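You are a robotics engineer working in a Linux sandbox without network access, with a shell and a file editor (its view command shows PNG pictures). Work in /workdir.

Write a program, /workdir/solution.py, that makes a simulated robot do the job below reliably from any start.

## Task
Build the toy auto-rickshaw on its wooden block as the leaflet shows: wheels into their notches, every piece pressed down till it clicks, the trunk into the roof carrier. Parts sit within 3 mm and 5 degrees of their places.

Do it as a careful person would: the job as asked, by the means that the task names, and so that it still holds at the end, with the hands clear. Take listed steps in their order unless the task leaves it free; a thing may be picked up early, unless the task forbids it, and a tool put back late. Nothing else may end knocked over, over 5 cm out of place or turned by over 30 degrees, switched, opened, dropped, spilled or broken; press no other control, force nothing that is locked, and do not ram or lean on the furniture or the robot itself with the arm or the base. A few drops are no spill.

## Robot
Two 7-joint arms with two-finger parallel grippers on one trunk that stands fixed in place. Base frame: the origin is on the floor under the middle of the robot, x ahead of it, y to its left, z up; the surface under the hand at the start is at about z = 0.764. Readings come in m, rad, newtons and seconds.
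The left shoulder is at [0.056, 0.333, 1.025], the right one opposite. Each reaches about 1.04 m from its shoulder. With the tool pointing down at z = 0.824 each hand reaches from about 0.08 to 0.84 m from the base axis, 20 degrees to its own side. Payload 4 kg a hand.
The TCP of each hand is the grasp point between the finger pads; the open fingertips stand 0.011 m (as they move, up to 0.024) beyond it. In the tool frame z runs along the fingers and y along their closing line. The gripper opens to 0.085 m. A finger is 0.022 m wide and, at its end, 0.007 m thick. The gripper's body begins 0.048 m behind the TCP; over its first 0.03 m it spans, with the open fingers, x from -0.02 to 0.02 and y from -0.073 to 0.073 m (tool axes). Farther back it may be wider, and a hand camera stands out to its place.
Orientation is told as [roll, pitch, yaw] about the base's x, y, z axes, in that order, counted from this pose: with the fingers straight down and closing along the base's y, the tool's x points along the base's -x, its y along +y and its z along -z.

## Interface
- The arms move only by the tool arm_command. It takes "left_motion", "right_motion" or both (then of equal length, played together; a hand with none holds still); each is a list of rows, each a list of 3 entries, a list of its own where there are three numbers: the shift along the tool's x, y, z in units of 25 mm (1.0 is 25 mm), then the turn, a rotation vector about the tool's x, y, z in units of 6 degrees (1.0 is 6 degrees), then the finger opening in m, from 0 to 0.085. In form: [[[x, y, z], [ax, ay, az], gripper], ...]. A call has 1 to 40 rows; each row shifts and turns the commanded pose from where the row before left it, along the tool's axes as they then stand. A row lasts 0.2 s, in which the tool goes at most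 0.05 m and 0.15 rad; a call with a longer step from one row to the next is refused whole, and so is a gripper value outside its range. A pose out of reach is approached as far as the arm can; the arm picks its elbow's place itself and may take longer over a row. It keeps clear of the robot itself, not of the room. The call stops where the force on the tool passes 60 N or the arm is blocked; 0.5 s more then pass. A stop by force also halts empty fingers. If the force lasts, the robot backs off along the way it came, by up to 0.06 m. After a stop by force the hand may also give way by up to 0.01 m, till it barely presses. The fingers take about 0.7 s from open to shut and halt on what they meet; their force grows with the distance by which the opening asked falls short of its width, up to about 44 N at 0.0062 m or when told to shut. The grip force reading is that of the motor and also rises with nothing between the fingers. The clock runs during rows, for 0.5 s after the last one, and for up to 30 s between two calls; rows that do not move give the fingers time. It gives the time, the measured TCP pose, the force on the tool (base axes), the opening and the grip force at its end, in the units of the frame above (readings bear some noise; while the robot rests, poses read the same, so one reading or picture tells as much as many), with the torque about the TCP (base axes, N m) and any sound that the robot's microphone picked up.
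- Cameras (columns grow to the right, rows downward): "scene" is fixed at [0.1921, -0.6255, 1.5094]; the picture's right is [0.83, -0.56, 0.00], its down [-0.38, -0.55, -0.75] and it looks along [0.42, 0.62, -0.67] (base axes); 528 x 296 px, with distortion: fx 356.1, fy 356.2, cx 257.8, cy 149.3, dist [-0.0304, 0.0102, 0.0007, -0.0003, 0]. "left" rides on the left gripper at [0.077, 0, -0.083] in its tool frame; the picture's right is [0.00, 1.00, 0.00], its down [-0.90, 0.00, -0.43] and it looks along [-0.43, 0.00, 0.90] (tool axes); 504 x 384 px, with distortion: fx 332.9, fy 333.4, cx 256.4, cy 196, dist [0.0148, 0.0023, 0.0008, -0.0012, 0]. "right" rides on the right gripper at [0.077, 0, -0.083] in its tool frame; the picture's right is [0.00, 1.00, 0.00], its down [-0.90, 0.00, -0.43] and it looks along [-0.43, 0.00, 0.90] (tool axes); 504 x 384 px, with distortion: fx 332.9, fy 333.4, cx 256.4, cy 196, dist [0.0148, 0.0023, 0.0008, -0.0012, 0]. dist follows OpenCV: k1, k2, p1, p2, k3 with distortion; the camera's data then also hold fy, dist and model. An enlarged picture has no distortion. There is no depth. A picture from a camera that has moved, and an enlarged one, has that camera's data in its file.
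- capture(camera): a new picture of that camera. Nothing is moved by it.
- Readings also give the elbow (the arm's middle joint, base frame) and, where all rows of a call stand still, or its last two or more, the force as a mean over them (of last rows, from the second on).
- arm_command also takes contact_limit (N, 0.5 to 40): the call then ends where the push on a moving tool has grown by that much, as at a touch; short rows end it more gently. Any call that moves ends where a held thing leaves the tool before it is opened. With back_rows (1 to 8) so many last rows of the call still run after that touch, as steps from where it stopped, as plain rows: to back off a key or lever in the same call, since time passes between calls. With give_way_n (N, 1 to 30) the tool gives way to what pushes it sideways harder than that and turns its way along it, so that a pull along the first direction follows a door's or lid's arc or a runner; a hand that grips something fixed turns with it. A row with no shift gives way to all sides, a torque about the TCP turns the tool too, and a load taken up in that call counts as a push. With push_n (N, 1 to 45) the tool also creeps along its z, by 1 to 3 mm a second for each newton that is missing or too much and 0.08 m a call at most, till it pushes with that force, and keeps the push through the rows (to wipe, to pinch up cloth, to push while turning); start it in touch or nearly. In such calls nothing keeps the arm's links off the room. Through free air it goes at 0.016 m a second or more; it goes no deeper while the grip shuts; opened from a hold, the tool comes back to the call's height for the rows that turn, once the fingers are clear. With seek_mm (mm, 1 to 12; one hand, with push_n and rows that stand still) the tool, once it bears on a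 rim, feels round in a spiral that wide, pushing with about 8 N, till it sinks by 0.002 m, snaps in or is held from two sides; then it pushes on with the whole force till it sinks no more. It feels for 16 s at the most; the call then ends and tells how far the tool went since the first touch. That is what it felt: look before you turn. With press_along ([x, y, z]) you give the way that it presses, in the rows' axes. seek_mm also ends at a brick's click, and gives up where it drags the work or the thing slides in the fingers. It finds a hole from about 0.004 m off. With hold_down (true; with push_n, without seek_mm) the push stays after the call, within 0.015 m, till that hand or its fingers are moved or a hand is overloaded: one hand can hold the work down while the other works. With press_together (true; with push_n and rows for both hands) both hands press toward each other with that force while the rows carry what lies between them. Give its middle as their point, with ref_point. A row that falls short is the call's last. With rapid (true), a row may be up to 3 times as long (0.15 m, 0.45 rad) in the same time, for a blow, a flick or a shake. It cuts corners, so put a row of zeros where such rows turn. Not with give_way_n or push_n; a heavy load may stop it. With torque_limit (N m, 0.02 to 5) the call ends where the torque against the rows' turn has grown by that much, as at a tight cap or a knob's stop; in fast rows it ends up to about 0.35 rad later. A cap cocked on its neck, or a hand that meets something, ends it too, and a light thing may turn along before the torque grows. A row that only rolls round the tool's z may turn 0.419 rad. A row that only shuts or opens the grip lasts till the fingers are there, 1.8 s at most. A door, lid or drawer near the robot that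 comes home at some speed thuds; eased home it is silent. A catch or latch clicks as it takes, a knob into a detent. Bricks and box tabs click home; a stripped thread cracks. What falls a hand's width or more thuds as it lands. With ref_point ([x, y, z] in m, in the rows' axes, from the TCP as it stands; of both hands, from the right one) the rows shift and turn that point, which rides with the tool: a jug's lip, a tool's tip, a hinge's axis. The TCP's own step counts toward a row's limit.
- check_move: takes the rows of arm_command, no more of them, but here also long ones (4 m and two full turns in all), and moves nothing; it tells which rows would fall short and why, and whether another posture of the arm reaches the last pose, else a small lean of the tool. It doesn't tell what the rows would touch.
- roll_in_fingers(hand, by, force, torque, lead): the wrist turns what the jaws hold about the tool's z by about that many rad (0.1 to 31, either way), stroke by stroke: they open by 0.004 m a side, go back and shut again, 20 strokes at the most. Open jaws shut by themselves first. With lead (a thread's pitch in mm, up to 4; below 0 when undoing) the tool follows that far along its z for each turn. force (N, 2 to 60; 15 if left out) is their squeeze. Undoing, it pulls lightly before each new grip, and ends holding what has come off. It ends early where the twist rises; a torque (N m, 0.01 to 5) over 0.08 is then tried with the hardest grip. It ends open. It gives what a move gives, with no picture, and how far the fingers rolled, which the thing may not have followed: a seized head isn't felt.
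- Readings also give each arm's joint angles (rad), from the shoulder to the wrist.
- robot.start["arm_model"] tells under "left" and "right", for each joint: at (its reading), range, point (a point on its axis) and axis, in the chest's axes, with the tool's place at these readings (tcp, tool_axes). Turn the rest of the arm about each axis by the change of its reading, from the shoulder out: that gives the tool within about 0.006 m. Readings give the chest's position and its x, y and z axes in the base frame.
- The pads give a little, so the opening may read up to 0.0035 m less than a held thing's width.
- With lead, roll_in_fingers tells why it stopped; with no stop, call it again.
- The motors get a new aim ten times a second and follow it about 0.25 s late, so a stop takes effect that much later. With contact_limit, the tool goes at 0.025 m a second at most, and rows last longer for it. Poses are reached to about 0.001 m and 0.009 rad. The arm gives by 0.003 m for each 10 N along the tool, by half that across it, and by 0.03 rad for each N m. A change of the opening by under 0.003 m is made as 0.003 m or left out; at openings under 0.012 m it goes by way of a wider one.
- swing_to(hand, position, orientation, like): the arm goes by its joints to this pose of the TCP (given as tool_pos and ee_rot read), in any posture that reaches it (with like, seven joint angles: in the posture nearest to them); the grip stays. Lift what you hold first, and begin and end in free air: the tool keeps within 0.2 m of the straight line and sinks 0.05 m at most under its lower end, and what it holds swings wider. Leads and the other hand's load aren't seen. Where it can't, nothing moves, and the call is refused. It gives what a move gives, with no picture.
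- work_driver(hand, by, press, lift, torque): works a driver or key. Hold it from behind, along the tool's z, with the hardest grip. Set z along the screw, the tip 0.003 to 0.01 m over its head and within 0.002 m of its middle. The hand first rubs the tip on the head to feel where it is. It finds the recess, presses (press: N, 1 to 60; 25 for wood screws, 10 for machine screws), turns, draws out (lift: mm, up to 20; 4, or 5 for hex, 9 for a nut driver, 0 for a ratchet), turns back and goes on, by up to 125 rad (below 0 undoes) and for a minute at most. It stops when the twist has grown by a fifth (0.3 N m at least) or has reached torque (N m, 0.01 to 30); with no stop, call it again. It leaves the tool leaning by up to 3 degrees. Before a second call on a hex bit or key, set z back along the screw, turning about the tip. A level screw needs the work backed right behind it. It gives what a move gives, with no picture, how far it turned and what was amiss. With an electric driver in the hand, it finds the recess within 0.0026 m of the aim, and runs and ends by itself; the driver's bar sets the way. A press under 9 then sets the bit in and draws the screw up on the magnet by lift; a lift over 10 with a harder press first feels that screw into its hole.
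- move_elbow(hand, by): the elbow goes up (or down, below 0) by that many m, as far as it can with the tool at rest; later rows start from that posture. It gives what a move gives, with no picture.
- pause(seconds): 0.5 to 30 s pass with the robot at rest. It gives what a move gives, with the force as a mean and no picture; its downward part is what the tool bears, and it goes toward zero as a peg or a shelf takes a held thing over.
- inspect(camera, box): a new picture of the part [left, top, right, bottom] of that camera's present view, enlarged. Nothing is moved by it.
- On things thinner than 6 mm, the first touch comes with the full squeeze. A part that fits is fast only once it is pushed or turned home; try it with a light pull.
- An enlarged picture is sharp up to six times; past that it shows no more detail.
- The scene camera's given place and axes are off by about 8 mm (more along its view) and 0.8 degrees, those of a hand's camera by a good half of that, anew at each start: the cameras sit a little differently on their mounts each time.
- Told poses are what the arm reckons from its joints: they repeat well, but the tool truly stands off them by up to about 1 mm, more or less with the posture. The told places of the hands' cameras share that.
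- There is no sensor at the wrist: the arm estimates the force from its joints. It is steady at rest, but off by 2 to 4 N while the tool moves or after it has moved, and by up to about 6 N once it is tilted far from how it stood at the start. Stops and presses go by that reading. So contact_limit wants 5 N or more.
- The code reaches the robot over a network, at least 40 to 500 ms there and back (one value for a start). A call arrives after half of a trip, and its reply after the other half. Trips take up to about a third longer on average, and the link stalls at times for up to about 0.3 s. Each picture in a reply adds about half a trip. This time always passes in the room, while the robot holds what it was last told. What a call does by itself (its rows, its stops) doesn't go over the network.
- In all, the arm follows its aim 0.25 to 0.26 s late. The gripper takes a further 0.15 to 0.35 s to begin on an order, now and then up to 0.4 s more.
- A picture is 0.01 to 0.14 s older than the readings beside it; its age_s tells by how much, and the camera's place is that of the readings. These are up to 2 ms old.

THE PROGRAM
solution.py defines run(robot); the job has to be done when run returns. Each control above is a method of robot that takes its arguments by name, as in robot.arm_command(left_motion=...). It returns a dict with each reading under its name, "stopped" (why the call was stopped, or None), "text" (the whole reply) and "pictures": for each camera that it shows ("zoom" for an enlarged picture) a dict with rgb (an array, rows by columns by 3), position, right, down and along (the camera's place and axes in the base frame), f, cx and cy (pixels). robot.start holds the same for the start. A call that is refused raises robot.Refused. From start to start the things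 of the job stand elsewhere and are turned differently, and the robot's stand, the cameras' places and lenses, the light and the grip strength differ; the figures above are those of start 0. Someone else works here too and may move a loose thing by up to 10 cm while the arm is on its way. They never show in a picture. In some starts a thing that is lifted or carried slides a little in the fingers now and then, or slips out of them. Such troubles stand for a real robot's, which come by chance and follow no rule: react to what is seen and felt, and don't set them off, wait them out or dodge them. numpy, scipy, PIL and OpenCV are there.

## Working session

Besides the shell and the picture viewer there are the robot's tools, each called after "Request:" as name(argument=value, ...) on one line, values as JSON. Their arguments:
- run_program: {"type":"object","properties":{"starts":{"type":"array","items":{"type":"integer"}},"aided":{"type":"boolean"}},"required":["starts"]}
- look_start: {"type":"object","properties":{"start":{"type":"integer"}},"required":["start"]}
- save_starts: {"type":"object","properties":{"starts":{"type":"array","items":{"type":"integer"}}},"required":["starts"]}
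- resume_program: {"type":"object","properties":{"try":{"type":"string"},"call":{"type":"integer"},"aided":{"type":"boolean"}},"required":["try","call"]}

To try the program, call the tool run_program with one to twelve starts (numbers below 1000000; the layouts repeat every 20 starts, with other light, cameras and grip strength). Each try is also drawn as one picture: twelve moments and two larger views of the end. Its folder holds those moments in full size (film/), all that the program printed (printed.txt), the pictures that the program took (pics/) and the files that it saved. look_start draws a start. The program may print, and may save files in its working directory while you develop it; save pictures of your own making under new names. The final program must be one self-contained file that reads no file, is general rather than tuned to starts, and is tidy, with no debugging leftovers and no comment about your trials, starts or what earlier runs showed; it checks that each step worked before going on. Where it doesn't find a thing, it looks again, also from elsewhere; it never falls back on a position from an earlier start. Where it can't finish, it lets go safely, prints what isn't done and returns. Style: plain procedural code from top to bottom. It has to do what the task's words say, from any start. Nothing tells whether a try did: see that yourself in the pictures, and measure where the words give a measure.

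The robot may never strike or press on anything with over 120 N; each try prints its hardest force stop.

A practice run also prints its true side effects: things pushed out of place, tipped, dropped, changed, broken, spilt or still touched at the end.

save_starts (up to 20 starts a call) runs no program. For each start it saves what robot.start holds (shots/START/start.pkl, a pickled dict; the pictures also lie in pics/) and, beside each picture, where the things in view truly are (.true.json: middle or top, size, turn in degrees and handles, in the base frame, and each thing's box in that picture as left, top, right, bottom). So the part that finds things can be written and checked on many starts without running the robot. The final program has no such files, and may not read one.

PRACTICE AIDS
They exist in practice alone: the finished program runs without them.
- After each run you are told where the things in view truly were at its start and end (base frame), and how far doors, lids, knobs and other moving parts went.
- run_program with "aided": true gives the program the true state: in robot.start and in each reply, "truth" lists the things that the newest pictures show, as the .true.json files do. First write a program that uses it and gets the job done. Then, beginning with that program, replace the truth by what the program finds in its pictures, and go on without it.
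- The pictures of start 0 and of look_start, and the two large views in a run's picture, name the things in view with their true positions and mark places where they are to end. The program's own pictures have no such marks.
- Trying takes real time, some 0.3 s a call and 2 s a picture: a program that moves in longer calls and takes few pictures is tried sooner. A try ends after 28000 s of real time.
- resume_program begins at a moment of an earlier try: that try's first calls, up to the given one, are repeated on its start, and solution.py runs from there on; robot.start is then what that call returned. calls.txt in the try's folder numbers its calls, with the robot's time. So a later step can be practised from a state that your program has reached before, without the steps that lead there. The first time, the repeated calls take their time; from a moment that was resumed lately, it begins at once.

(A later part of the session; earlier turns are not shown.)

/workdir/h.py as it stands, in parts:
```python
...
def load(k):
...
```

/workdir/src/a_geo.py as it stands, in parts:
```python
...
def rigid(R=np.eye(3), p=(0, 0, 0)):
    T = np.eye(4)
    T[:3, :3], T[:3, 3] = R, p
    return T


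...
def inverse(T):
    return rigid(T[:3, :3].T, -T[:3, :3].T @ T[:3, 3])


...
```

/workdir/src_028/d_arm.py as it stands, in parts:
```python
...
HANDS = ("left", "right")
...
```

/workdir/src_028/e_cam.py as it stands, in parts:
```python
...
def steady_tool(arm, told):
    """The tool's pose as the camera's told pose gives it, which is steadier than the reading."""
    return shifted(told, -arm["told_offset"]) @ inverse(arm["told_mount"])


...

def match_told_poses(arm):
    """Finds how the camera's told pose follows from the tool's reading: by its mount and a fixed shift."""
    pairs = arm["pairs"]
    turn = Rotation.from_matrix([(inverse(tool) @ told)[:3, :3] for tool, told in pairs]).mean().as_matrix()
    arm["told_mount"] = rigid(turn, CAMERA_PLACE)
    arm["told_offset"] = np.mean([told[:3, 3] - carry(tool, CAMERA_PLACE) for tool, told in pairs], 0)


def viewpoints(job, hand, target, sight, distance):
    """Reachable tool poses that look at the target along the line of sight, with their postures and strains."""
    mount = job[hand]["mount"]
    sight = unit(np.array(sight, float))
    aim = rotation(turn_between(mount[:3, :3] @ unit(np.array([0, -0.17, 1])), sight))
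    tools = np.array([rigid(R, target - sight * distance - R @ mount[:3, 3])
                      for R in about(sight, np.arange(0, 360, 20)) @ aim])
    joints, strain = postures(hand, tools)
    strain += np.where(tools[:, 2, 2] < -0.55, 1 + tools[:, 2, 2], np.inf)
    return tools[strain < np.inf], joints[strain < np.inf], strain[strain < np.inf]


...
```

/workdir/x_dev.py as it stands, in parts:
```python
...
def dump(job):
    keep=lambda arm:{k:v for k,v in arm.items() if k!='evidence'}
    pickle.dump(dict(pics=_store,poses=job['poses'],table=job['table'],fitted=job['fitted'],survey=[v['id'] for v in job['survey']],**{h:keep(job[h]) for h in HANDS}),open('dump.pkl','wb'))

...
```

```bash
cd /workdir && grep -n "CAMERA_PLACE" src/*.py; sed -n 1,60p src/a_geo.py; cat t42.py t44.py x_dev.py
```

```text
src/e_cam.py:3:CAMERA_PLACE = np.array([0.077, 0, -0.083])
src/e_cam.py:55:    arm["told_mount"] = rigid(turn, CAMERA_PLACE)
src/e_cam.py:56:    arm["told_offset"] = np.mean([told[:3, 3] - carry(tool, CAMERA_PLACE) for tool, told in pairs], 0)
# ---------------------------------------------------------------- rigid motions

EX, EY, EZ = np.eye(3)
MM = 0.001


def unit(v):
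    return v / np.maximum(np.linalg.norm(v, axis=-1, keepdims=True), 1e-12)


def rotation(vector):
    return Rotation.from_rotvec(vector).as_matrix()


def rotation_vector(R):
    return Rotation.from_matrix(R).as_rotvec()


def about(axis, degrees):
    return rotation(np.multiply.outer(np.radians(degrees), axis))


def turn_between(a, b):
    """Rotation vector of the shortest turn that takes direction a to direction b."""
    axis = np.cross(a, b)
    sine = np.linalg.norm(axis)
    if sine < 1e-9:
        axis = np.cross(a, EX if abs(a[0]) < 0.9 else EY)
    return unit(axis) * np.arctan2(sine, a @ b)


def rigid(R=np.eye(3), p=(0, 0, 0)):
    T = np.eye(4)
    T[:3, :3], T[:3, 3] = R, p
    return T


def offset(x, y, z):
    """A shift given in millimetres."""
    return rigid(p=np.array([x, y, z]) * MM)


def inverse(T):
    return rigid(T[:3, :3].T, -T[:3, :3].T @ T[:3, 3])


def carry(T, points):
    return points @ T[:3, :3].T + T[:3, 3]


def shifted(T, vector):
    return rigid(T[:3, :3], T[:3, 3] + vector)


def nudged(T, step, pivot):
    """T shifted by step[:3] and turned by step[3:] about the pivot."""
    R = rotation(step[3:])
    return rigid(R, pivot + step[:3] - R @ pivot) @ T


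# replay check_grip calls with large changes
from h import *
import re,warnings; warnings.filterwarnings('ignore')
def state(job,V,i):
    v=V[i]; hand=v['hand']; o=OTHER[hand]
    job['poses']=dict(v['poses']); job['fitted']=list(v['fitted']); job['shapes']['vehicle']=vehicle_shape(fast_pieces(job))
    job[hand].update(tool=steady_tool(job[hand],v['told']),width=v['width'],holds=v['holds'],grip=v['grip'])
    job[o].update(tool=v['other'][0],width=v['other'][1],holds=None)
    return hand
if __name__=='__main__':
  _follow=follow
  import h as H
  def follow(job,name,T,views,freedom,pivot,stiffness,pitch=1.2*MM,count=10):
    if name=='vehicle': return _follow(job,name,T,views,freedom,pivot,stiffness,pitch,count)
    shape, blockers = job["shapes"][name], known_things(job, [name])
    leap = likeliest_step(job, name, T, views, step_grid(*freedom, shape["reach"], pitch, count), pivot, pitch)
    near, far = (refine_pose(shape, start, views, blockers, (2.5 * pitch / MM, 2, 1.5, 1, 1, 0.7), stiffness) for start in (T, leap))
    way=lambda A,B:np.linalg.norm(carry(A, shape["hull"]) - carry(B, shape["hull"]), axis=1).mean()/MM
    sh=[in_sight(v,carry(T,visible_edges(shape,carry(inverse(T),v['T'][:3,3]))['p']),blockers).mean() for v in views]
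    print('   at %.2f near %.2f (%.1f mm %.0f°) far %.2f (%.1f mm %.0f°) seen'%(judge(job,name,T,views),judge(job,name,near,views),way(T,near),angle_between(T,near),judge(job,name,far,views),way(T,far),angle_between(T,far)),np.array(sh),end='')
    return 1,T
  H.follow=follow
  for d in sorted(glob.glob('runs/%s_start*/dump.pkl'%sys.argv[1]))[int(sys.argv[2])::2]:
    st=int(d.split('start')[1].split('/')[0]); job,V=load_dump(sys.argv[1],st)
    for l in open(d.replace('dump.pkl','log.txt')):
        m=re.match(r' *(\d+) +check_grip v(\d+) v(\d+) ([\d.]+) \((.*?)\|(.*?)\) \| ',l)
        if not m: continue
        p,r=np.array(m[5].split(),float),np.array(m[6].split(),float)
        if np.linalg.norm(p)<2.5 and np.linalg.norm(r)<3.5: continue
        i=int(m[2]); hand=state(job,V,i-2); q=[V[i-2],V[i-1],V[i],V[i+1]]
        H.picture_of=lambda *a:q.pop(0)
        h=(inverse(job['poses']['frame'])@job[hand]['tool']@job[hand]['grip'])[2,3]-KIT[job[hand]['holds']]['place'][2,3]
        print(st,m[1],job[hand]['holds'][:9],'v%d h%.0f'%(i,h*1000),end=''); check_grip(job,hand); print()
import resource,os
import tracemalloc
import numpy,scipy.optimize,scipy.spatial,scipy.ndimage,cv2
print('imports',rss())
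from t42 import *
import h as H
print('harness',rss()); tracemalloc.start()
def mark(t):
    c,p=tracemalloc.get_traced_memory(); print('%-28s rss %d traced %d peak %d'%(t,rss(),c/1e6,p/1e6),flush=True); tracemalloc.reset_peak()
job,V=load_dump('027',231); mark('load')
print({k:(getattr(v,'shape',0),getattr(v,'dtype',0)) for k,v in job['survey'][0].items() if getattr(v,'size',0)>1000})
L=job['poses']['leaflet']; t=time.time(); find_leaflet(job,job['survey'][-2:]); print(distance_between(L,job['poses']['leaflet']),time.time()-t); mark('leaflet')
outlooks(frame_model); mark('outlooks')
for l in open('runs/027_start231/log.txt'):
    if 'fit_piece' in l: continue
    m=re.match(r' *(\d+) +track v(\d+)',l)
    p=re.search(r'== (.*) call',l)
    if p: name=p[1]; new=True
    if m and new:
        new=False
        i=int(m[2]); state(job,V,i); mark('vehicle'); job['right']['holds']=job['left']['holds']=None
        if name in('mudguard','passenger seat','cowl'): locate_=colour_spots(job,name,job['survey']); c=locate_[0]; fit_anywise(job,name,c,views_of(job,name,c,job['survey']),4); job['poses']=dict(V[i]['poses']); mark(' find')
        V.clear(); plan_move(job,name); mark(' plan '+name)
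import resource,pickle,time,traceback,sys,os,warnings
warnings.filterwarnings("ignore","Gimbal")
CAP=2300
_log=open('log.txt','w'); _t0=time.time(); _store=[]; _job=[None]; _depth=[0]
def _fmt(a):
    if isinstance(a,np.ndarray):
        if a.shape==(4,4):
            B=_job[0]['poses'].get('board',np.eye(4)) if _job[0] else np.eye(4); D=inverse(B)@a
            return '<%.1f %.1f %.1f|%.1f %.1f %.1f>'%(*D[:3,3]*1000,*Rotation.from_matrix(D[:3,:3]).as_euler('xyz',degrees=True))
        return str(np.round(a,3).tolist()) if a.size<=7 else 'arr%s'%(a.shape,)
    if isinstance(a,dict): return '' if 'poses' in a else 'v%d'%a['id'] if 'id' in a else '{%s}'%' '.join('%s:%s'%(k,_fmt(v)) for k,v in a.items()) if len(a)<10 else 'dict'
    if isinstance(a,(list,tuple)): return '['+' '.join(_fmt(x) for x in a[:8])+']'
    if isinstance(a,(float,np.floating)): return '%.3g'%a
    return str(a)[:150]
def log(*a): print('%4.0f'%(_job[0] or {}).get('clock',0),' '*_depth[0]+' '.join(_fmt(x) for x in a),file=_log,flush=True)
def _trace(name):
    f=globals()[name]
    def g(*a,**k):
        _depth[0]+=1; t=time.process_time()
        try: r=f(*a,**k)
        finally: _depth[0]-=1
        log(name,*a,*k.values(),'->',r,'(%.0fs)'%(time.process_time()-t) if time.process_time()-t>2 else ''); return r
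    globals()[name]=g
_enlarge=enlarge
def enlarge(job,hand,corners):
    v=_enlarge(job,hand,corners); v['id']=len(_store)
    _store.append(dict(jpg=cv2.imencode('.jpg',v['rgb'],[cv2.IMWRITE_JPEG_QUALITY,96,cv2.IMWRITE_JPEG_SAMPLING_FACTOR,cv2.IMWRITE_JPEG_SAMPLING_FACTOR_444])[1],f=v['f'],c=v['c'],told=v['told'],hand=hand,width=v['width'],poses=dict(job['poses']),holds=job[hand]['holds'],grip=job[hand].get('grip'),clock=job.get('clock'),other=(job[OTHER[hand]]['tool'],job[OTHER[hand]]['width'],job[OTHER[hand]]['holds'],job[OTHER[hand]].get('grip')),fitted=list(job['fitted'])))
    job['calls']+=1
    return v
_take_reading=take_reading
def take_reading(job,reply):
    _job[0]=job; job['clock']=reply.get('clock',0); job['calls']=job.get('calls',-1)+1
    job['text']=reply.get('text','')
    if reply.get('stopped') or 'heard' in job['text']: log('  !',str(reply.get('stopped') or '')[:130],*[l for l in job['text'].split('\n') if 'heard' in l])
    if 'truth' in reply: job['truth']=reply['truth']
    return _take_reading(job,reply)
def dump(job):
    keep=lambda arm:{k:v for k,v in arm.items() if k!='evidence'}
    pickle.dump(dict(pics=_store,poses=job['poses'],table=job['table'],fitted=job['fitted'],survey=[v['id'] for v in job['survey']],**{h:keep(job[h]) for h in HANDS}),open('dump.pkl','wb'))

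def _d(A,B):
    D=inverse(A)@B; return '(%.1f %.1f %.1f|%.1f %.1f %.1f)'%(*D[:3,3]*1000,*np.degrees(rotation_vector(D[:3,:3])))
def _wrap(name):
    def deco(w):
        f=globals()[name]; globals()[name]=lambda *a,**k: w(f,*a,**k)
    return deco
def _short(name):
    @_wrap(name)
    def _(f,job,*a):
        _depth[0]+=1
        try: r=f(job,*a)
        finally: _depth[0]-=1
        log(name,a[0] if a else '','->',r); return r
_notes=[]
@_wrap('follow')
def _(f,job,name,T,views,*a,**k):
    r=f(job,name,T,views,*a,**k); who=sys._getframe(2).f_code.co_name
    if name=='vehicle': _notes.append('%s%d %.2f%s'%(views[0]['hand'][0],views[0]['id'],r[0],'(%.1f %.1f %.1f)'%tuple((inverse(T)@r[1])[:3,3]*1000)))
    else: log(who,*views,'%.2f'%r[0],_d(T,r[1]),*(['|',*_notes] if _notes else [])); _notes.clear()
    return r
@_wrap('plan_move')
def _(f,job,name):
    if job['clock']>CAP: raise RuntimeError('time cap')
    t=time.process_time(); p=f(job,name); tl=lambda T:np.degrees(np.arccos(np.clip(-T[2,2],-1,1)))
    if p is None: log('PLAN',name,job['poses'][name],'NONE'); return p
    T=job['poses'][name]; tip=carry(p['grasp'],EZ*fingertip(p['width'])*MM)/MM
    log('PLAN',name,T,'%s w%.0f come%.0f go%.0f tilt %.0f>%.0f tip(%.0f %.0f %.0f) lean%.0f'%(p['hand'][0],p['width'],p['come'],p.get('go',0),tl(T@p['lean']@p['grasp']),tl(p['end']@p['grasp']),*tip,angle_between(p['lean'],np.eye(4))),*([p['kind'].upper(),p['end']] if p['kind']!='place' else []),'%.0fs'%(time.process_time()-t)); return p
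@_wrap('move')
def _(f,job,hand,poses,*a,**k):
    arm=job[hand]; r=f(job,hand,poses,*a,**k); who=sys._getframe(2).f_code.co_name
    if who in('lower','push_down') or 'push_n' in k or (r and who!='travel'):
        held=inverse(job['poses']['frame'])@arm['tool']@(arm['grip'] if arm['holds'] else offset(0,0,fingertip(0)))
        if arm['holds']: held=shifted(held,-KIT[arm['holds']]['place'][:3,3])
        log(who,{a:b for a,b in k.items() if a in('contact_limit','push_n')},'at',np.round(held[:3,3]*1000,1),'F',np.round(arm['force'],1),'w%.1f'%arm['width'],job['text'][:200].replace('\n',' ') if 'push_n' in k else '')
    return r
_find_path=find_path
def find_path(job,hand,goal):
    r=_find_path(job,hand,goal)
    if r is None: log('NOPATH',hand,job[hand]['tool'],goal)
    return r
for _n in 'get_bearings locate search pick_up insert set_down hold_out press_home put_aside fit_piece'.split(): _short(_n)
@_wrap('study')
def _(f,job,name,centre):
    n=len(_store); r=f(job,name,centre); log('study',name,'v%d..'%n,r,job.get('score'),job['poses'].get(name)); return r
@_wrap('fit_anywise')
def _(f,job,*a):
    r=f(job,*a); job['score']=r[0]; return r
@_wrap('build')
def _(f,job):
    try: f(job)
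    except Exception: log('CRASH'); traceback.print_exc(file=_log); _log.flush()
    log('END fitted',len(job['fitted']),'calls',job['calls'],'pics',len(_store),'real %.0f'%(time.time()-_t0)); dump(job)

@_wrap('fit_piece')
def _(f,job,name):
    if name in job['fitted']: return True
    if not os.path.exists('base.pkl'): pickle.dump({h:job[h]['evidence'].astype(np.float16) for h in HANDS},open('base.pkl','wb'))
    state={k:({a:b for a,b in v.items() if a!='evidence'} if k in HANDS else v) for k,v in job.items() if k not in('robot','shapes','survey','truth')}
    pickle.dump(state,open('ck_%s.pkl'%name.replace(' ','_'),'wb')); log('==',name,'call',job['calls'],'rss',resource.getrusage(0).ru_maxrss//1000,'frame',np.round(job['poses']['frame'][:3,3]*1000,1).tolist())
    return f(job,name)

@_wrap('plan_shove')
def _(f,job,name):
    r=f(job,name); log('SHOVE',r); return r
```

```bash
cd /workdir && cat src/k_grasp.py
```

```text
# ---------------------------------------------------------------- choosing hand, grasp and way

STEEPEST, STOP_COST, SHOVE, STAND_OFF = 62, 4.0, 0.03, 45


@functools.cache
def grasps_of(name):
    """Ways to hold the piece: the tool's poses in the piece's axes, the widths held (mm) and how poor each hold is."""
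    found = []
    for axis, *ranges in KIT[name]["pinches"]:
        low, high = np.array([span(extent) for extent in ranges]).T
        width, y = (high - low)[axis], np.eye(3)[axis]
        steps = [[(a + b) / 2] if k == axis else np.linspace(a, b, int(min(b - a, 60)) + 2)
                 for k, (a, b) in enumerate(zip(low, high))]
        face = np.array(list(itertools.product(*steps)))
        for z in about(y, np.arange(0, 360, 15)) @ np.roll(y, 1):
            x = np.cross(y, z)
            across, along = face @ x, face @ z
            half = np.ptp(across) / 2
            count = min(6, int(half / 5) + 1)
            sides = across.mean() + np.arange(-count, count + 1) * max(5, half / 6)
            for side, depth in itertools.product(sides, (3.5, 5, 8, 12, 17, 24)):
                under = np.abs(across - side) < PAD_WIDTH / 2 - 1.5
                if not under.any():
                    continue
                tip = along[under].min() + depth
                under &= along < tip
                spread = np.sqrt(across[under].var() + along[under].var() + 1)
                contact = face[under].mean(0)
                cost = (3 / spread + min(np.hypot(*contact[:2]), 40) / 30 + abs(contact @ x - side) / 8
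                        + max(0, 12 - depth) ** 2 / 60 + max(0, tip - contact @ z - 12) / 6)
                place = (side * x + face[0, axis] * y + (tip - fingertip(width)) * z) * MM
                found += [(rigid(np.c_[s * x, s * y, z], place), width, cost) for s in (1, -1)]
    return tuple(map(np.array, zip(*found)))


@functools.cache
def rests_of(name):
    """Poses in which the piece stands firmly on flat ground at the origin, each with the radius of its foot."""
    shape = shape_of(KIT[name]["model"])
    if KIT[name]["twins"] is ROLLING:
        return [(rigid(p=-EZ * shape["bounds"][0, 2]), shape["reach"])]
    cloud = np.random.default_rng(0).uniform(*shape["bounds"], (8000, 3))
    centre = cloud[depth_outside(shape, cloud).min(1) < 0].mean(0)
    rests = []
    for *down, distance in np.unique(np.round(ConvexHull(shape["hull"]).equations, 5), axis=0):
        R = rotation(turn_between(np.array(down), -EZ))
        rest = rigid(R, np.r_[-(R @ centre)[:2], -distance])
        points = carry(rest, shape["hull"])
        foot = points[points[:, 2] < 0.2 * MM, :2]
        margin = -ConvexHull(foot, qhull_options="QJ").equations[:, 2].max() if len(foot) > 3 else 0
        known = any((rest @ twin)[2, :3] @ other[2, :3] > 0.99 for other, _ in rests for twin in KIT[name]["twins"])
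        if margin > 0.12 * carry(rest, centre)[2] and not known:
            rests.append((rest, np.linalg.norm(foot, axis=1).max()))
    return rests


def lean_cost(tools):
    tilt = np.degrees(np.arccos(np.clip(-tools[..., 2, 2], -1, 1)))
    return np.where(tilt < STEEPEST, 0.8 * (tilt / 45) ** 2, np.inf)


def hand_corners(tools, widths):
    """The outermost corners of the hand at each of the tool poses."""
    tips = [np.c_[np.full(len(widths), x), s * (widths / 2 + 12), fingertip(widths)] * MM
            for x in span(PAD_WIDTH) for s in (-1, 1)]
    wrist = shape_of(wrist_model, 8.0)["hull"]
    corners = np.concatenate([np.stack(tips, 1), np.broadcast_to(wrist, (len(widths), *wrist.shape))], 1)
    return corners @ tools[..., :3, :3].swapaxes(-1, -2) + tools[..., None, :3, 3]


def reach_cost(job, hand, tools, widths, rise=0.02):
    """The cost of working at and above each tool pose: for lean, strain, hanging low off the board, crossing over
    and being like a pose that has just failed."""
    cost = lean_cost(tools)
    use = np.flatnonzero(cost < np.inf)
    if len(use):
        tools, bounds = tools[use], job["shapes"]["board"]["bounds"]
        corners = hand_corners(tools, widths[use])
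        height = corners[..., 2] - job["table"]
        local = carry(inverse(job["poses"]["board"]), corners)[..., :2]
        beyond = np.linalg.norm(local - np.clip(local, *bounds[:, :2]), axis=2)
        hanging = np.maximum(0, np.minimum(beyond - 0.08, 0.25) - height).max(1)
        cost[use] += np.where(height.min(1) > MM, 30 * hanging, np.inf)
        cost[use] += np.where(np.linalg.norm(corners - lookout(job, OTHER[hand]), axis=2).min(1) > 0.22,
                              4 * np.maximum(0, -SIDE[hand] * tools[:, 1, 3] - 0.1), np.inf)
        for failed in job[hand]["shunned"]:
            change = np.abs(inverse(failed) @ tools - np.eye(4))
            cost[use] += 1.5 * (change < [0.35, 0.35, 0.35, 0.02]).all((1, 2))
        higher, back = tools + np.outer(np.r_[0, 0, rise, 0], [0, 0, 0, 1]), tools @ offset(0, 0, -STAND_OFF)
        cost[use] += np.max([postures(hand, poses)[1] for poses in (tools, higher, back)], 0)
    return cost


def cheapest(bounds, extra):
    """The option with the least cost and that cost; extra(k) is what option k costs above its bound."""
    best, least, patience = None, np.inf, 0.1
    for k in np.argsort(bounds):
        if bounds[k] + patience >= least:
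            break
        cost = bounds[k] + extra(k)
        patience += 0.015 * (cost < np.inf)
        if cost < least:
            best, least = k, cost
    return best, least


def finger_room(piece_at, tool, width, things):
    """The cost of a grasp for its tightness, and the opening with which the fingers best come and go."""
    gap = hand_clearance(tool, width, things, 4 * MM)
    if gap < MM or hand_clearance(tool, width + 2, [piece_at], MM) < 0.3 * MM:
        return np.inf, None
    options = []
    for opening in np.clip(width + np.array([12, 8, 5]), 13, WIDEST):
        least = gap
        for back in (0, 10, 22, STAND_OFF):
            if least > MM:
                least = min(least, hand_clearance(tool @ offset(0, 0, -back), opening, [*things, piece_at], 4 * MM))
        options.append((least, opening))
        if least > 0.9 * gap:
            break
    gap, opening = max(options)
    for up in (0.012, 0.03):
        gap = min(gap, hand_clearance(shifted(tool, EZ * up), width, things, 4 * MM))
    return (3 * MM / gap - 0.75 if gap > MM else np.inf), opening


def free_spots(job, name, foot):
    """Flat places on the board, clear of its pockets, with the most room round them."""
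    board = job["poses"]["board"]
    spots = carry(board, np.array([(x, y, 0) for x in range(-400, 401, 15) for y in range(-105, 200, 15)]) * MM)
    spots[:, 2] = ground_height(job, spots)
    disc = np.vstack([about(EZ, np.arange(0, 360, 15)) @ EX * (foot + 0.008) * share for share in (0.3, 0.55, 0.8, 1)])
    flat = (ground_height(job, (spots[:, None] + disc).reshape(-1, 3)).reshape(len(spots), -1) == spots[:, 2:]).all(1)
    spots = spots[flat]
    pegs = np.vstack([carry(board @ KIT[other]["pocket"], job["shapes"][other]["probes"]) for other in KIT])
    holes = cKDTree(pegs[pegs[:, 2] < board[2, 3] + (TRAY_TOP - 1) * MM, :2])
    others = cKDTree(np.vstack([carry(T, shape["skin"]["p"][::20])[:, :2]
                                for shape, T in known_things(job, [name, "board"])]))
    room = others.query(spots[:, :2])[0] * ((holes.query(spots[:, :2])[0] > foot + 0.005) | (foot > 0.035))
    chosen = []
    for k in np.argsort(-room):
        if room[k] > foot + 0.01 and all(np.linalg.norm(spots[k] - spot) > 0.04 for spot in chosen):
            chosen.append(spots[k])
    return chosen[:24]


def upright(name, T):
    """Of the poses that look the same, the one with the piece's top most upward."""
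    return max((T @ twin for twin in KIT[name]["twins"]), key=lambda U: U[2, 2])


def giver_of(job):
    """The hand that holds a piece out for the other to take, or None."""
    return next((hand for hand in HANDS if job[hand]["holds"]), None)


def giving_hand(tool, width):
    """The room that a hand takes as it holds a piece out, opens and draws back."""
    stages = [(0, width)] + [(back, min(WIDEST, width + 10)) for back in np.linspace(0, STAND_OFF, 4)]
    return [(part, tool @ offset(0, 0, -back)) for back, opening in stages for part in hand_shapes(opening)]


def leanings(job, name, T):
    """The piece's pose, then that pose tipped more and more as a hand at the edge of reach has to lean outward."""
    middle = carry(T, job["shapes"][name]["middle"])
    axis = unit(np.cross(middle - shoulder(nearer_hands(middle)[0]), EZ))
    return [nudged(T, np.r_[0, 0, 0, axis * lean], middle) for lean in np.radians([0, 4, 8, 14])]


def plan_move(job, name):
    """The best next move of the piece, or None.

    A move names hand, grasp, width, the openings to come and to go with, the piece's pose at its end
    and what that end is: its "place", a "stop" on the board or a "handover"."""
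    T = job["poses"][name] = upright(name, job["poses"][name])
    for start in [T] if giver_of(job) else leanings(job, name, T):
        if plan := plan_from(job, name, start) or (None if giver_of(job) else plan_handover(job, name, start)):
            return dict(plan, lean=inverse(T) @ start)
    return None


def shortlist(grasps, costs, tightness):
    """The cheapest grasps that have room, no two of them much alike, and their costs."""
    chosen = {}
    for g in np.argsort(costs)[:np.isfinite(costs).sum()]:
        new = all(distance_between(grasps[g], grasps[h]) > 0.006 or angle_between(grasps[g], grasps[h]) > 20
                  for h in chosen)
        if len(chosen) < 30 and new and (cost := costs[g] + tightness(g)) < np.inf:
            chosen[g] = cost
    return chosen


def plan_handover(job, name, start):
    """A move that holds the piece out over the board so that the other hand can take it as its place demands."""
    shape, things = job["shapes"][name], obstacles(job, [name])
    grasps, widths, poorness = grasps_of(name)
    home = job["poses"]["frame"] @ KIT[name]["place"]
    spots = carry(job["poses"]["board"], np.array([(-230, 0, 130), (230, 0, 130), (0, -40, 260)]) * MM)

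    def choices(hand, T):
        return shortlist(grasps, poorness + reach_cost(job, hand, T @ grasps, widths),
                         lambda g: finger_room((shape, T), T @ grasps[g], widths[g], things)[0])

    @functools.cache
    def meeting(hand, first, last):
        giving, opening = giving_hand(grasps[first], widths[first]), min(WIDEST, widths[last] + 8)
        if any(hand_clearance(grasps[last] @ offset(0, 0, -back), opening, giving, 0.005) < 0.005
               for back in (0, 22, STAND_OFF)):
            return np.inf, None
        midway = unit(grasps[first, :3, 2] + grasps[last, :3, 2])
        turns = about(EZ, np.arange(0, 360, 20)) @ rotation(turn_between(midway, -EZ))
        poses = np.array([rigid(R, spot - R @ shape["middle"]) for spot in spots for R in turns])
        pairs = (hand, first), (OTHER[hand], last)
        cost = sum(reach_cost(job, side, poses @ grasps[g], np.full(len(poses), widths[g])) for side, g in pairs)
        apart = sum(-SIDE[side] * (poses @ grasps[g])[:, 1, 2] for side, g in pairs)
        cost += np.where(apart > 0.4, 2 - apart + 3 * poses[:, 2, 3], np.inf)
        k, least = cheapest(cost, lambda k: 0 if all(hand_clearance(poses[k] @ grasps[g], WIDEST, things, 0.03) >= 0.03
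                                                     for _, g in pairs) else np.inf)
        return least, poses[k] if k is not None else None

    options = {}
    for hand in HANDS:
        firsts = choices(hand, start)
        lasts = choices(OTHER[hand], home) if firsts else {}
        options.update({(hand, first, last): firsts[first] + lasts[last] for first in firsts for last in lasts})
    k, _ = cheapest(np.array(list(options.values())), lambda k: meeting(*list(options)[k])[0])
    if k is None:
        return None
    hand, g, _ = option = list(options)[k]
    return dict(hand=hand, grasp=grasps[g], width=widths[g], end=meeting(*option)[1], kind="handover",
                come=finger_room((shape, start), start @ grasps[g], widths[g], things)[1])


def plan_from(job, name, start):
    """The best move of the piece to its place or, where no grasp serves both ends, to a stop on the board."""
    shape, things, giver = job["shapes"][name], obstacles(job, [name]), giver_of(job)
    grasps, widths, poorness = grasps_of(name)
    twins = np.array(KIT[name]["twins"])
    homes = job["poses"]["frame"] @ KIT[name]["place"] @ twins
    rests = rests_of(name)
    giving = giving_hand(job[giver]["tool"], job[giver]["width"]) if giver else []

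    def room(T, g):
        return finger_room((shape, T), T @ grasps[g], widths[g], things)

    def move_of(hand, g, end, kind):
        return dict(hand=HANDS[hand], grasp=grasps[g], width=widths[g], end=end, kind=kind,
                    come=room_at_start(g)[1], go=room(end, g)[1])

    @functools.cache
    def room_at_start(g):
        return finger_room((shape, start), start @ grasps[g], widths[g], things + giving)

    @functools.cache
    def room_at_home(t, g):
        return room(homes[t], g)[0]

    picking = np.array([poorness + reach_cost(job, hand, start @ grasps, widths) + (np.inf if hand == giver else 0)
                        for hand in HANDS])
    placing = np.array([[reach_cost(job, hand, T @ grasps, widths, 0.07) + lean_cost(T @ grasps) / 2 for T in homes]
                        for hand in HANDS])

    def best_finish(before, extra):
        def cost(k):
            _, t, g = np.unravel_index(k, placing.shape)
            first = extra(g)
            return first + room_at_home(t, g) if first < np.inf else first
        k, least = cheapest((before + placing).ravel(), cost)
        return least, k is not None and np.unravel_index(k, placing.shape)

    direct, choice = best_finish(picking[:, None], lambda g: room_at_start(g)[0])
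    if direct < picking.min() + STOP_COST + 2 or not rests:
        return move_of(choice[0], choice[2], homes[choice[1]], "place") if choice else None

    resting = np.array([[np.where(hand_corners(rest @ twin @ grasps, widths)[..., 2].min(1) > 2 * MM,
                                  lean_cost(rest @ twin @ grasps), np.inf) for twin in twins] for rest, _ in rests])
    regrasping = resting[:, 0] + poorness
    finishes = [best_finish(cost, lambda g: 0) for cost in regrasping]
    onward = [(least, choice and choice[2]) for least, choice in finishes]
    later = (resting.min(1) + np.array([least for least, _ in finishes])[:, None]).min(0) + STOP_COST + regrasping
    onward = [min(now, (row.min(), row.argmin())) for now, row in zip(onward, later)]
    bounds = picking[:, None, None] + resting + np.array([least for least, _ in onward])[:, None, None] + STOP_COST

    @functools.cache
    def stops(r):
        poses = [rigid(R, spot) @ rests[r][0] for spot in free_spots(job, name, rests[r][1])
                 for R in about(EZ, np.arange(0, 360, 20))]
        others = known_things(job, [name, "board"])
        poses = np.reshape([T for T in poses if clearance(shape, T, others, 0.01) >= 0.01], (-1, 4, 4))
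        g = onward[r][1]
        hands = [HANDS[finishes[r][1][0]]] if onward[r][0] == finishes[r][0] else HANDS
        costs = [reach_cost(job, hand, poses @ grasps[g], np.full(len(poses), widths[g])) for hand in hands]
        return poses, np.min(costs, 0)

    @functools.cache
    def best_stop(hand, r, t, g):
        poses, after = stops(r)
        ends = poses @ twins[t]
        cost = reach_cost(job, HANDS[hand], ends @ grasps[g], np.full(len(ends), widths[g])) + after
        cost += np.linalg.norm(ends[:, :3, 3] - start[:3, 3], axis=1)
        cost[np.argsort(cost)[40:]] = np.inf
        k, least = cheapest(cost, lambda k: room(ends[k], g)[0] + room(poses[k], onward[r][1])[0])
        return (least - resting[r, t, g] - resting[r, 0, onward[r][1]], ends[k]) if k is not None else (np.inf, None)

    def cost_by_stop(k):
        option = np.unravel_index(k, bounds.shape)
        first = room_at_start(option[3])[0]
        return first + best_stop(*option)[0] if first < np.inf else first

    k, least = cheapest(np.where(bounds < direct, bounds, np.inf).ravel(), cost_by_stop)
    if least < direct:
        option = np.unravel_index(k, bounds.shape)
        return move_of(option[0], option[3], best_stop(*option)[1], "stop")
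    return move_of(choice[0], choice[2], homes[choice[1]], "place") if choice else None


def pick_cost(job, name, T):
    """The cost of the easiest grasp of the piece at this pose."""
    grasps, widths, poorness = grasps_of(name)
    piece_at, things = (job["shapes"][name], T), obstacles(job, [name])
    bounds = poorness + np.min([reach_cost(job, hand, T @ grasps, widths) for hand in HANDS], 0)
    return cheapest(bounds, lambda g: finger_room(piece_at, T @ grasps[g], widths[g], things)[0])[1]


def shove_stroke(job, name, contact, direction):
    """The hand and the first and last tool pose with which shut fingers push the piece at the contact, or None."""
    shape, T, things = job["shapes"][name], job["poses"][name], obstacles(job, [name])
    hand, bottom = nearer_hands(contact)[0], carry(T, shape["hull"])[:, 2].min()
    outward, heading = (np.degrees(np.arctan2(v[1], v[0])) for v in (contact - shoulder(hand), direction))
    for height, tilt, spin in itertools.product((3 * MM, 11 * MM, 19 * MM), (0, 15, 30), (90, 270, 0, 180)):
        R = rotation(turn_between(-EZ, slanted(outward, tilt))) @ about(EZ, heading + spin) @ POINTING_DOWN
        tool = rigid(R, contact - R[:, 2] * fingertip(0) * MM)
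        tool[2, 3] += bottom + height - hand_corners(tool[None], np.zeros(1))[..., 2].min()
        line = [shifted(tool, direction * k * 3 * MM) for k in range(-14, 15)]
        touch = next((k for k, U in enumerate(line) if hand_clearance(U, 0, [(shape, T)], MM) < 0), 0)
        stroke = line[touch - 3:touch + int(SHOVE / (3 * MM))]
        if 3 <= touch < 16 and np.isfinite(postures(hand, [*stroke, shifted(stroke[0], EZ * 0.04)])[1]).all() and all(
                hand_clearance(U, 0, things, 2 * MM) >= 2 * MM for U in stroke):
            return hand, stroke[0], stroke[-1]
    return None


def plan_shove(job, name):
    """For a piece that no hand can take: the push after which it should be easiest to take, or None.

    The piece is expected to slide and turn as flat things do, and to go farther where a corner of it is held back."""
    shape, T, others = job["shapes"][name], job["poses"][name], known_things(job, [name, "board"])
    points, middle, flat = carry(T, shape["probes"]), carry(T, shape["middle"]), squared(shape, T)
    flat[2, 3] += points[:, 2].min() - carry(flat, shape["probes"])[:, 2].min()
    goal, gyration = carry(job["poses"]["board"], job["shapes"]["board"]["middle"]), shape["reach"] / 2
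    options = []
    for direction, share in itertools.product(about(EZ, np.arange(0, 360, 30)) @ EX, (-0.6, 0, 0.6)):
        side = np.cross(EZ, direction)
        lever = share * np.abs((points - middle) @ side).max()
        rear = ((points - middle) @ direction)[np.abs((points - middle) @ side - lever) < 0.01].min(initial=0)
        step = np.r_[direction * gyration ** 2, -EZ * lever] * SHOVE / (gyration ** 2 + lever ** 2)
        for farther in (0, 0.01, 0.02) if share else (0,):
            end = shifted(nudged(flat, step, middle), direction * farther)
            if hover_height(job, name, end) > -2 * MM and clearance(shape, end, others, MM) > 0:
                cost = min(pick_cost(job, name, U) + k for k, U in enumerate(leanings(job, name, end)))
                cost = min(cost, 15) + 20 * np.linalg.norm(carry(end, shape["middle"]) - goal)
                options.append((cost, middle + direction * rear + side * lever, direction))
                break
    strokes = (shove_stroke(job, name, contact, direction) for _, contact, direction in sorted(options, key=score_of))
    return next(filter(None, strokes), None)
```

```bash
cd /workdir && cat src/d_arm.py
```

```text
# ---------------------------------------------------------------- the arms

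HANDS = ("left", "right")
SIDE, OTHER = {"left": 1, "right": -1}, {"left": "right", "right": "left"}
JOINT_SIGNS = {"left": np.array([-1, 1, 1, 1, 1, 1, 1]), "right": np.array([1, 1, -1, 1, -1, 1, -1])}
JOINT_LIMITS = np.array([3.054, 2.199, 3.054, 2.53, 3.054, 2.042, 3.054])
UPPER_ARM, FOREARM, WRIST_TO_TCP = 0.4208, 0.3143, 0.3095
POINTING_DOWN = np.diag([-1.0, 1.0, -1.0])


def shoulder(hand):
    return np.array([0.06, 0.33 * SIDE[hand], 1.025])


def hinge(axis, angle):
    """Rotation matrices about the y (1) or z (2) axis."""
    R = np.zeros(np.shape(angle) + (3, 3))
    i, j = (axis + 1) % 3, (axis + 2) % 3
    R[..., axis, axis] = 1
    R[..., i, i] = R[..., j, j] = np.cos(angle)
    R[..., j, i] = np.sin(angle)
    R[..., i, j] = -R[..., j, i]
    return R


def tool_at(hand, joints):
    a = joints * JOINT_SIGNS[hand]
    upper = hinge(2, a[0]) @ hinge(1, a[1])
    fore = upper @ hinge(2, a[2]) @ hinge(1, a[3])
    R = fore @ hinge(2, a[4]) @ hinge(1, a[5]) @ hinge(2, a[6] + np.pi)
    return rigid(R, shoulder(hand) + UPPER_ARM * upper[:, 2] + FOREARM * fore[:, 2] + WRIST_TO_TCP * R[:, 2])


def postures(hand, tools):
    """For each tool pose the easiest elbow-up joint angles and their strain, which is infinite out of reach."""
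    tools = np.reshape(tools, (-1, 4, 4))
    wrist = tools[:, :3, 3] - WRIST_TO_TCP * tools[:, :3, 2] - shoulder(hand)
    distance = np.linalg.norm(wrist, axis=1)
    slack = UPPER_ARM + FOREARM - distance
    axis = unit(wrist)
    along = np.minimum((UPPER_ARM ** 2 - FOREARM ** 2 + distance ** 2) / (2 * distance), UPPER_ARM - 1e-4)
    up = unit(EZ - axis * axis[:, 2:])
    swivel = np.radians(np.arange(-45, 46, 15))
    out = np.cos(swivel)[:, None] * up[:, None] + np.sin(swivel)[:, None] * np.cross(axis, up)[:, None]
    elbow = (along[:, None] * axis)[:, None] + np.sqrt(UPPER_ARM ** 2 - along ** 2)[:, None, None] * out

    def angles_of(v):
        return np.arctan2(v[..., 1], v[..., 0]), np.arctan2(np.hypot(v[..., 0], v[..., 1]), v[..., 2])

    a1, a2 = angles_of(elbow)
    R = hinge(2, a1) @ hinge(1, a2)
    a3, a4 = angles_of(np.einsum("nsji,nsj->nsi", R, wrist[:, None] - elbow))
    rest = (R @ hinge(2, a3) @ hinge(1, a4)).swapaxes(2, 3) @ tools[:, None, :3, :3]
    a5, a6 = angles_of(rest[..., 2])
    joints = np.stack([a1, a2, a3, a4, a5, a6, np.arctan2(-rest[..., 2, 1], rest[..., 2, 0])], -1) * JOINT_SIGNS[hand]
    margin = np.minimum((JOINT_LIMITS - np.abs(joints)).min(2), a6)
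    strain = np.where(margin > 0.15, 1.5 * swivel ** 2 + 10 * np.maximum(0, 0.5 - margin) ** 2, np.inf)
    strain += np.where(slack > 0.008, (np.maximum(0, 0.04 - slack) / 0.03) ** 2, np.inf)[:, None]
    best = strain.argmin(1)
    return joints[np.arange(len(tools)), best], strain.min(1)


def take_reading(job, reply):
    for hand in HANDS:
        arm = job[hand]
        R = Rotation.from_euler("xyz", reply[hand + "_ee_rot"]).as_matrix() @ POINTING_DOWN
        arm["reading"] = arm["tool"] = rigid(R, reply[hand + "_tool_pos"])
        arm["joints"] = np.array(reply[hand + "_joint angles"])
        arm["force"] = np.array(reply[hand + "_wrist_force"])
        arm["width"] = np.clip(reply[hand + "_gripper_width"] / MM, 0, WIDEST)
    job["clicked"] |= "heard: snap" in reply.get("text", "")
    return reply


def rows_along(poses, opening, stride):
    """arm_command rows from the first pose through the others, in steps no longer than the stride."""
    rows = []
    for A, B in zip(poses, poses[1:]):
        step = inverse(A) @ B
        shift, turn = step[:3, 3], rotation_vector(step[:3, :3])
        count = max(1, int(np.ceil(max(np.linalg.norm(shift) / stride, np.linalg.norm(turn) / 0.145))))
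        for k in range(count):
            rows.append([(rotation(turn * k / count).T @ shift / count / 0.025).tolist(),
                         (np.degrees(turn) / count / 6).tolist(), opening * MM])
    return rows


def move(job, hand, poses, stride=0.045, rest=0, **options):
    """Takes the tool from where it is through the poses; gives None or why it stopped."""
    arm = job[hand]
    rows = rows_along([arm["tool"], *poses], arm["opening"], stride)
    rows += [[[0, 0, 0], [0, 0, 0], arm["opening"] * MM]] * rest
    for first in range(0, len(rows), 40):
        reply = take_reading(job, job["robot"].arm_command(**{hand + "_motion": rows[first:first + 40]}, **options))
        if reply["stopped"]:
            return reply["stopped"]
    return None


def set_opening(job, hand, opening):
    if job[hand]["opening"] != opening:
        job[hand]["opening"] = opening
        move(job, hand, [], rest=1)


def still_held(arm):
    return max(0.8, arm["held_width"] - 4.5) < arm["width"] < arm["held_width"] + 3


def hand_clearance(tool, opening, things, limit, load=None):
    """The least gap between the things and a hand, with the (shape, pose in the tool) that it carries."""
    gap = min(clearance(shape, tool, things, limit) for shape in hand_shapes(opening))
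    return gap if load is None else min(gap, clearance(load[0], tool @ load[1], things, limit))


def joint_path(hand, start, joints, goal):
    """Tool poses, a row apart, on the way that the joints take from a posture to that of the goal."""
    end = postures(hand, goal)[0][0]
    fine = [tool_at(hand, joints + (end - joints) * s) for s in np.linspace(0, 1, 41)]
    first, last = inverse(fine[0]) @ start, inverse(fine[-1]) @ goal
    steps = [max(np.linalg.norm(B[:3, 3] - A[:3, 3]) / 0.043, np.radians(angle_between(A, B)) / 0.135)
             for A, B in zip(fine, fine[1:])]
    progress = np.r_[0, np.cumsum(steps)]
    path = []
    for s in np.interp(np.linspace(0, progress[-1], int(progress[-1]) + 2)[1:], progress, np.linspace(0, 1, 41)):
        turn = (1 - s) * rotation_vector(first[:3, :3]) + s * rotation_vector(last[:3, :3])
        blend = rigid(rotation(turn), (1 - s) * first[:3, 3] + s * last[:3, 3])
        path.append(tool_at(hand, joints + (end - joints) * s) @ blend)
    return path[:-1] + [goal]


def raised(hand, tool, height):
    """The tool lifted to the height and drawn in toward the shoulder as far as reach demands."""
    inward = unit((shoulder(hand) - tool[:3, 3]) * [1, 1, 0])
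    options = [shifted(tool, EZ * max(0, height - tool[2, 3]) + inward * d) for d in np.arange(0, 0.21, 0.02)]
    usable = np.flatnonzero(postures(hand, options)[1] < np.inf)
    return options[usable[0]] if len(usable) else tool


def between(A, B, stride):
    """Poses from A (left out) to B on a straight line."""
    count = max(1, int(np.ceil(np.linalg.norm(B[:3, 3] - A[:3, 3]) / stride)))
    turn = rotation_vector(B[:3, :3] @ A[:3, :3].T)
    return [rigid(rotation(turn * s) @ A[:3, :3], A[:3, 3] + s * (B[:3, 3] - A[:3, 3]))
            for s in np.arange(1, count + 1) / count]


def foot_of_climb(job, hand, tool, gap_at):
    """Where the tool best begins to rise: where it is or, if the way up is tight, a little higher and aside."""
    enough = min(0.006, gap_at(tool, 0.01) - MM)

    def room(foot):
        way = between(tool, foot, 0.008) + between(foot, raised(hand, foot, job["table"] + 0.25), 0.015)
        return min(enough, *(gap_at(T, 0.01) for T in way)) - MM * (foot is not tool)

    if room(tool) == enough:
        return tool
    aside = [shifted(tool, EZ * 0.02 + way * 0.025) for way in about(EZ, np.arange(0, 360, 45)) @ EX]
    return max([tool] + [T for T, strain in zip(aside, postures(hand, aside)[1]) if strain < np.inf], key=room)


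def find_path(job, hand, goal):
    """The lowest way to the goal that keeps hand and load well clear of everything, or None."""
    arm, things = job[hand], obstacles(job) + hand_things(job, OTHER[hand])
    load = (job["shapes"][arm["holds"]], arm["grip"]) if arm["holds"] else None
    start = arm["tool"]
    unseen = [(things[0][0], shifted(things[0][1], EZ * 0.04))]

    def gap_at(tool, limit, more=()):
        return hand_clearance(tool, max(arm["opening"], arm["width"]), [*things, *more], limit, load)

    least = min(gap_at(start, 0.01), gap_at(goal, 0.01)) - MM
    first, last = start, goal
    for height in np.r_[0, job["table"] + np.arange(0.12, 0.45, 0.04)]:
        top, over = raised(hand, first, height), raised(hand, last, height)
        joints = arm["joints"] + np.subtract(*postures(hand, [top, start])[0])
        sweep = joint_path(hand, top, joints, over)
        away = [min(distance_between(T, start), distance_between(T, goal)) for T in sweep]
        if (all(gap_at(T, 0.03, unseen * bool(d > 0.02)) > min(0.025, least + 0.3 * d) for T, d in zip(sweep, away))
                and all(gap_at(T, 0.01) > min(least, 0.5 * MM)
                        for T in between(first, top, 0.015) + between(over, last, 0.015))):
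            path = [start, first, top, *sweep, last, goal]
            return [B for A, B in zip(path, path[1:]) if np.linalg.norm(B - A) > 1e-9]
        if height == 0:
            first, last = (foot_of_climb(job, hand, tool, gap_at) for tool in (start, goal))
    return None


def travel(job, hand, goal, rest=1):
    """Takes the hand through free air to the goal; tells whether it got there."""
    other = OTHER[hand]
    if not job[other]["stays"]:
        park(job, other)
    job[hand]["stays"] = False
    for _ in range(3):
        path = find_path(job, hand, goal)
        if path is None and np.linalg.norm(job[other]["tool"][:3, 3] - lookout(job, other)) < 0.15:
            park(job, other, 0.2)
            path = find_path(job, hand, goal)
        if path is None:
            return False
        move(job, hand, path, rest=rest)
        if job[hand]["holds"] and not still_held(job[hand]):
            return False
        if distance_between(job[hand]["tool"], goal) < 0.005 and angle_between(job[hand]["tool"], goal) < 2:
            return True
    return False


def lookout(job, hand):
    return np.array([0.34, 0.43 * SIDE[hand], job["table"] + 0.31])


def park(job, hand, farther=0):
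    """Puts the hand up at its own side, out of the other's way, where its camera has the vehicle in view."""
    target = job["poses"]["frame"][:3, 3] + EZ * 0.05 if "frame" in job["poses"] else np.array([0.55, 0, 0.85])
    sight = target - lookout(job, hand) - EY * SIDE[hand] * farther
    tools, _, strain = viewpoints(job, hand, target, sight, np.linalg.norm(sight))
    path = find_path(job, hand, tools[strain.argmin()]) if len(tools) else None
    job[hand]["stays"] = path is not None and move(job, hand, path, rest=1) is None
```

```bash
cd /workdir && python - <<'E'
p='src/e_cam.py'; s=open(p).read()
s=s.replace('''CAMERA_PLACE = np.array([0.077, 0, -0.083])


''','')
a=s.index('def match_told_poses'); b=s.index('def viewpoints')
s=s[:a]+'''def match_told_poses(arm):
    """Finds how the camera's told pose follows from the tool's reading: by its mount and a small fixed shift."""
    mounts = np.array([inverse(tool) @ told for tool, told in arm["pairs"]])
    terms = [np.c_[np.eye(3), tool[:3, :3].T] for tool, _ in arm["pairs"]] + [np.eye(3, 6, 3) / 5]
    fit = np.linalg.lstsq(np.vstack(terms), np.r_[mounts[:, :3, 3].ravel(), 0, 0, 0], rcond=None)[0]
    arm["told_mount"] = rigid(Rotation.from_matrix(mounts[:, :3, :3]).mean().as_matrix(), fit[:3])
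    arm["told_offset"] = fit[3:]


'''+s[b:]
open(p,'w').write(s)
E
head -5 src/e_cam.py; cat h.py | head -30; cat > t49.py <<'E'
from t42 import *
import glob
for f in sorted(glob.glob('runs/02[78]_start*/dump.pkl')):
    D=pickle.load(open(f,'rb')); out=f[5:17]
    for h in HANDS:
        a=D[h]; P=a['pairs']; n=1+sum(D['pics'][i]['hand']==h for i in range(max(D['survey'])+1))
        e0=np.array([(steady_tool(a,t)-r)[:3,3] for r,t in P])*1000
        b=dict(pairs=P[:n]); match_told_poses(b)
        e=np.array([(steady_tool(b,t)-r)[:3,3] for r,t in P])*1000
        out+=' | %s n%d old %.2f new %.2f max %.2f'%(h[0],n,np.sqrt((e0**2).sum(1).mean()),np.sqrt((e**2).sum(1).mean()),np.linalg.norm(e,axis=1).max())
    print(out)
E
./build.sh x_dev.py; python t49.py
```

```text
# ---------------------------------------------------------------- the hand cameras

def camera_pose(picture):
    axes = Rotation.from_matrix(np.array([picture["right"], picture["down"], picture["along"]]).T)
    return rigid(axes.as_matrix(), picture["position"])
# offline harness
import glob,pickle,time,sys,json,os
for _f in sorted(glob.glob('/workdir/src/*.py')): exec(compile(open(_f).read(),_f,'exec'))
from show import grid
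np.set_printoptions(precision=2,suppress=True,linewidth=190)
RUNS={int(r.split('start')[1])%20:r for r in glob.glob('/workdir/runs/01[234]_start*') if os.path.exists(r+'/survey.pkl')}
def load(k):
    D=pickle.load(open(RUNS[k]+'/survey.pkl','rb'))
    job=dict(table=0.764,poses={},fitted=[],survey=[],leaflet=[],shapes={n:shape_of(e['model']) for n,e in KIT.items()},F=D['F'])
    job['shapes'].update(frame=shape_of(frame_model),board=shape_of(board_model,4.0),leaflet=shape_of(leaflet_model,6.0))
    V={}
    for h in HANDS:
        arm=job[h]=dict(lens=D['lens'][h],opening=85,holds=None,shunned=[],pairs=[D['start'][h]]+[(p['reading'],p['told']) for p in D['pics'].values() if p['hand']==h])
        match_told_poses(arm); arm['mount']=arm['told_mount']
    if os.path.exists(f'/workdir/cache/cal{k}.pkl'):
        c=pickle.load(open(f'/workdir/cache/cal{k}.pkl','rb'))
        for h in HANDS: job[h]['mount']=c[h]
        job['poses'].update(c['poses'])
    for n,p in D['pics'].items():
        v=dict(make_view(dict(rgb=cv2.imdecode(p['jpg'],1),f=p['f'],cx=p['c'][0],cy=p['c'][1])),hand=p['hand'],told=p['told'],width=min(85,p['width']),name=n)
        place_view(job[p['hand']],v); V[n]=v
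    return job,V
def draw(v,items,blockers=(),gam=0.7):
    im=(255*(v['rgb'][...,::-1]/255.)**gam).astype('u1').copy()
    for sh,T in items:
        e=edges_in_view(sh,T,v,blockers,3000)
        if not len(e['p']): continue
        for (x,y),o in zip(project(v,carry(T,e['p']))[0],e['outline']): cv2.circle(im,(int(x*8),int(y*8)),5,(255,0,255) if o else (255,255,0),-1,cv2.LINE_AA,3)
    return im
TRUTH={}
027_start222 | l n11 old 0.32 new 0.29 max 0.64 | r n12 old 0.38 new 0.44 max 0.83
027_start227 | l n11 old 0.36 new 0.46 max 0.81 | r n12 old 0.31 new 0.30 max 0.64
027_start229 | l n11 old 0.35 new 0.35 max 0.95 | r n12 old 0.32 new 0.28 max 0.54
027_start231 | l n11 old 1.04 new 0.43 max 0.66 | r n12 old 0.36 new 0.33 max 0.76
027_start232 | l n11 old 0.30 new 0.28 max 0.68 | r n12 old 0.30 new 0.31 max 0.54
027_start233 | l n11 old 0.39 new 0.36 max 0.64 | r n12 old 0.39 new 0.36 max 0.71
027_start234 | l n11 old 0.31 new 0.34 max 0.84 | r n12 old 0.32 new 0.33 max 0.80
027_start235 | l n11 old 0.38 new 0.42 max 0.62 | r n12 old 0.37 new 0.34 max 0.82
027_start237 | l n10 old 0.46 new 0.43 max 0.96 | r n12 old 0.36 new 0.36 max 1.17
027_start238 | l n11 old 0.33 new 0.32 max 0.90 | r n12 old 0.39 new 0.36 max 0.62
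027_start239 | l n11 old 0.38 new 0.37 max 0.95 | r n12 old 0.51 new 0.42 max 1.26
028_start240 | l n11 old 0.31 new 0.35 max 0.71 | r n12 old 0.39 new 0.34 max 0.58
028_start241 | l n10 old 2.38 new 0.35 max 0.71 | r n12 old 0.32 new 0.31 max 0.63
028_start242 | l n11 old 0.34 new 0.37 max 0.97 | r n11 old 0.38 new 0.35 max 0.64
028_start243 | l n11 old 0.55 new 0.49 max 0.75 | r n12 old 0.39 new 0.43 max 0.89
028_start244 | l n10 old 0.34 new 0.40 max 0.78 | r n12 old 0.32 new 0.35 max 0.79
028_start245 | l n11 old 0.31 new 0.31 max 0.63 | r n12 old 0.34 new 0.49 max 0.96
028_start246 | l n11 old 0.31 new 0.30 max 0.58 | r n12 old 0.37 new 0.31 max 0.63
028_start247 | l n11 old 0.45 new 0.40 max 0.71 | r n12 old 0.45 new 0.31 max 0.78
028_start248 | l n11 old 0.36 new 0.31 max 0.74 | r n12 old 0.54 new 0.28 max 0.73
028_start249 | l n11 old 0.40 new 0.39 max 0.70 | r n12 old 2.77 new 0.32 max 0.69
028_start250 | l n11 old 0.83 new 0.32 max 0.57 | r n12 old 0.35 new 0.38 max 0.74
028_start256 | l n10 old 0.30 new 0.30 max 0.66 | r n12 old 0.31 new 0.32 max 0.73
```

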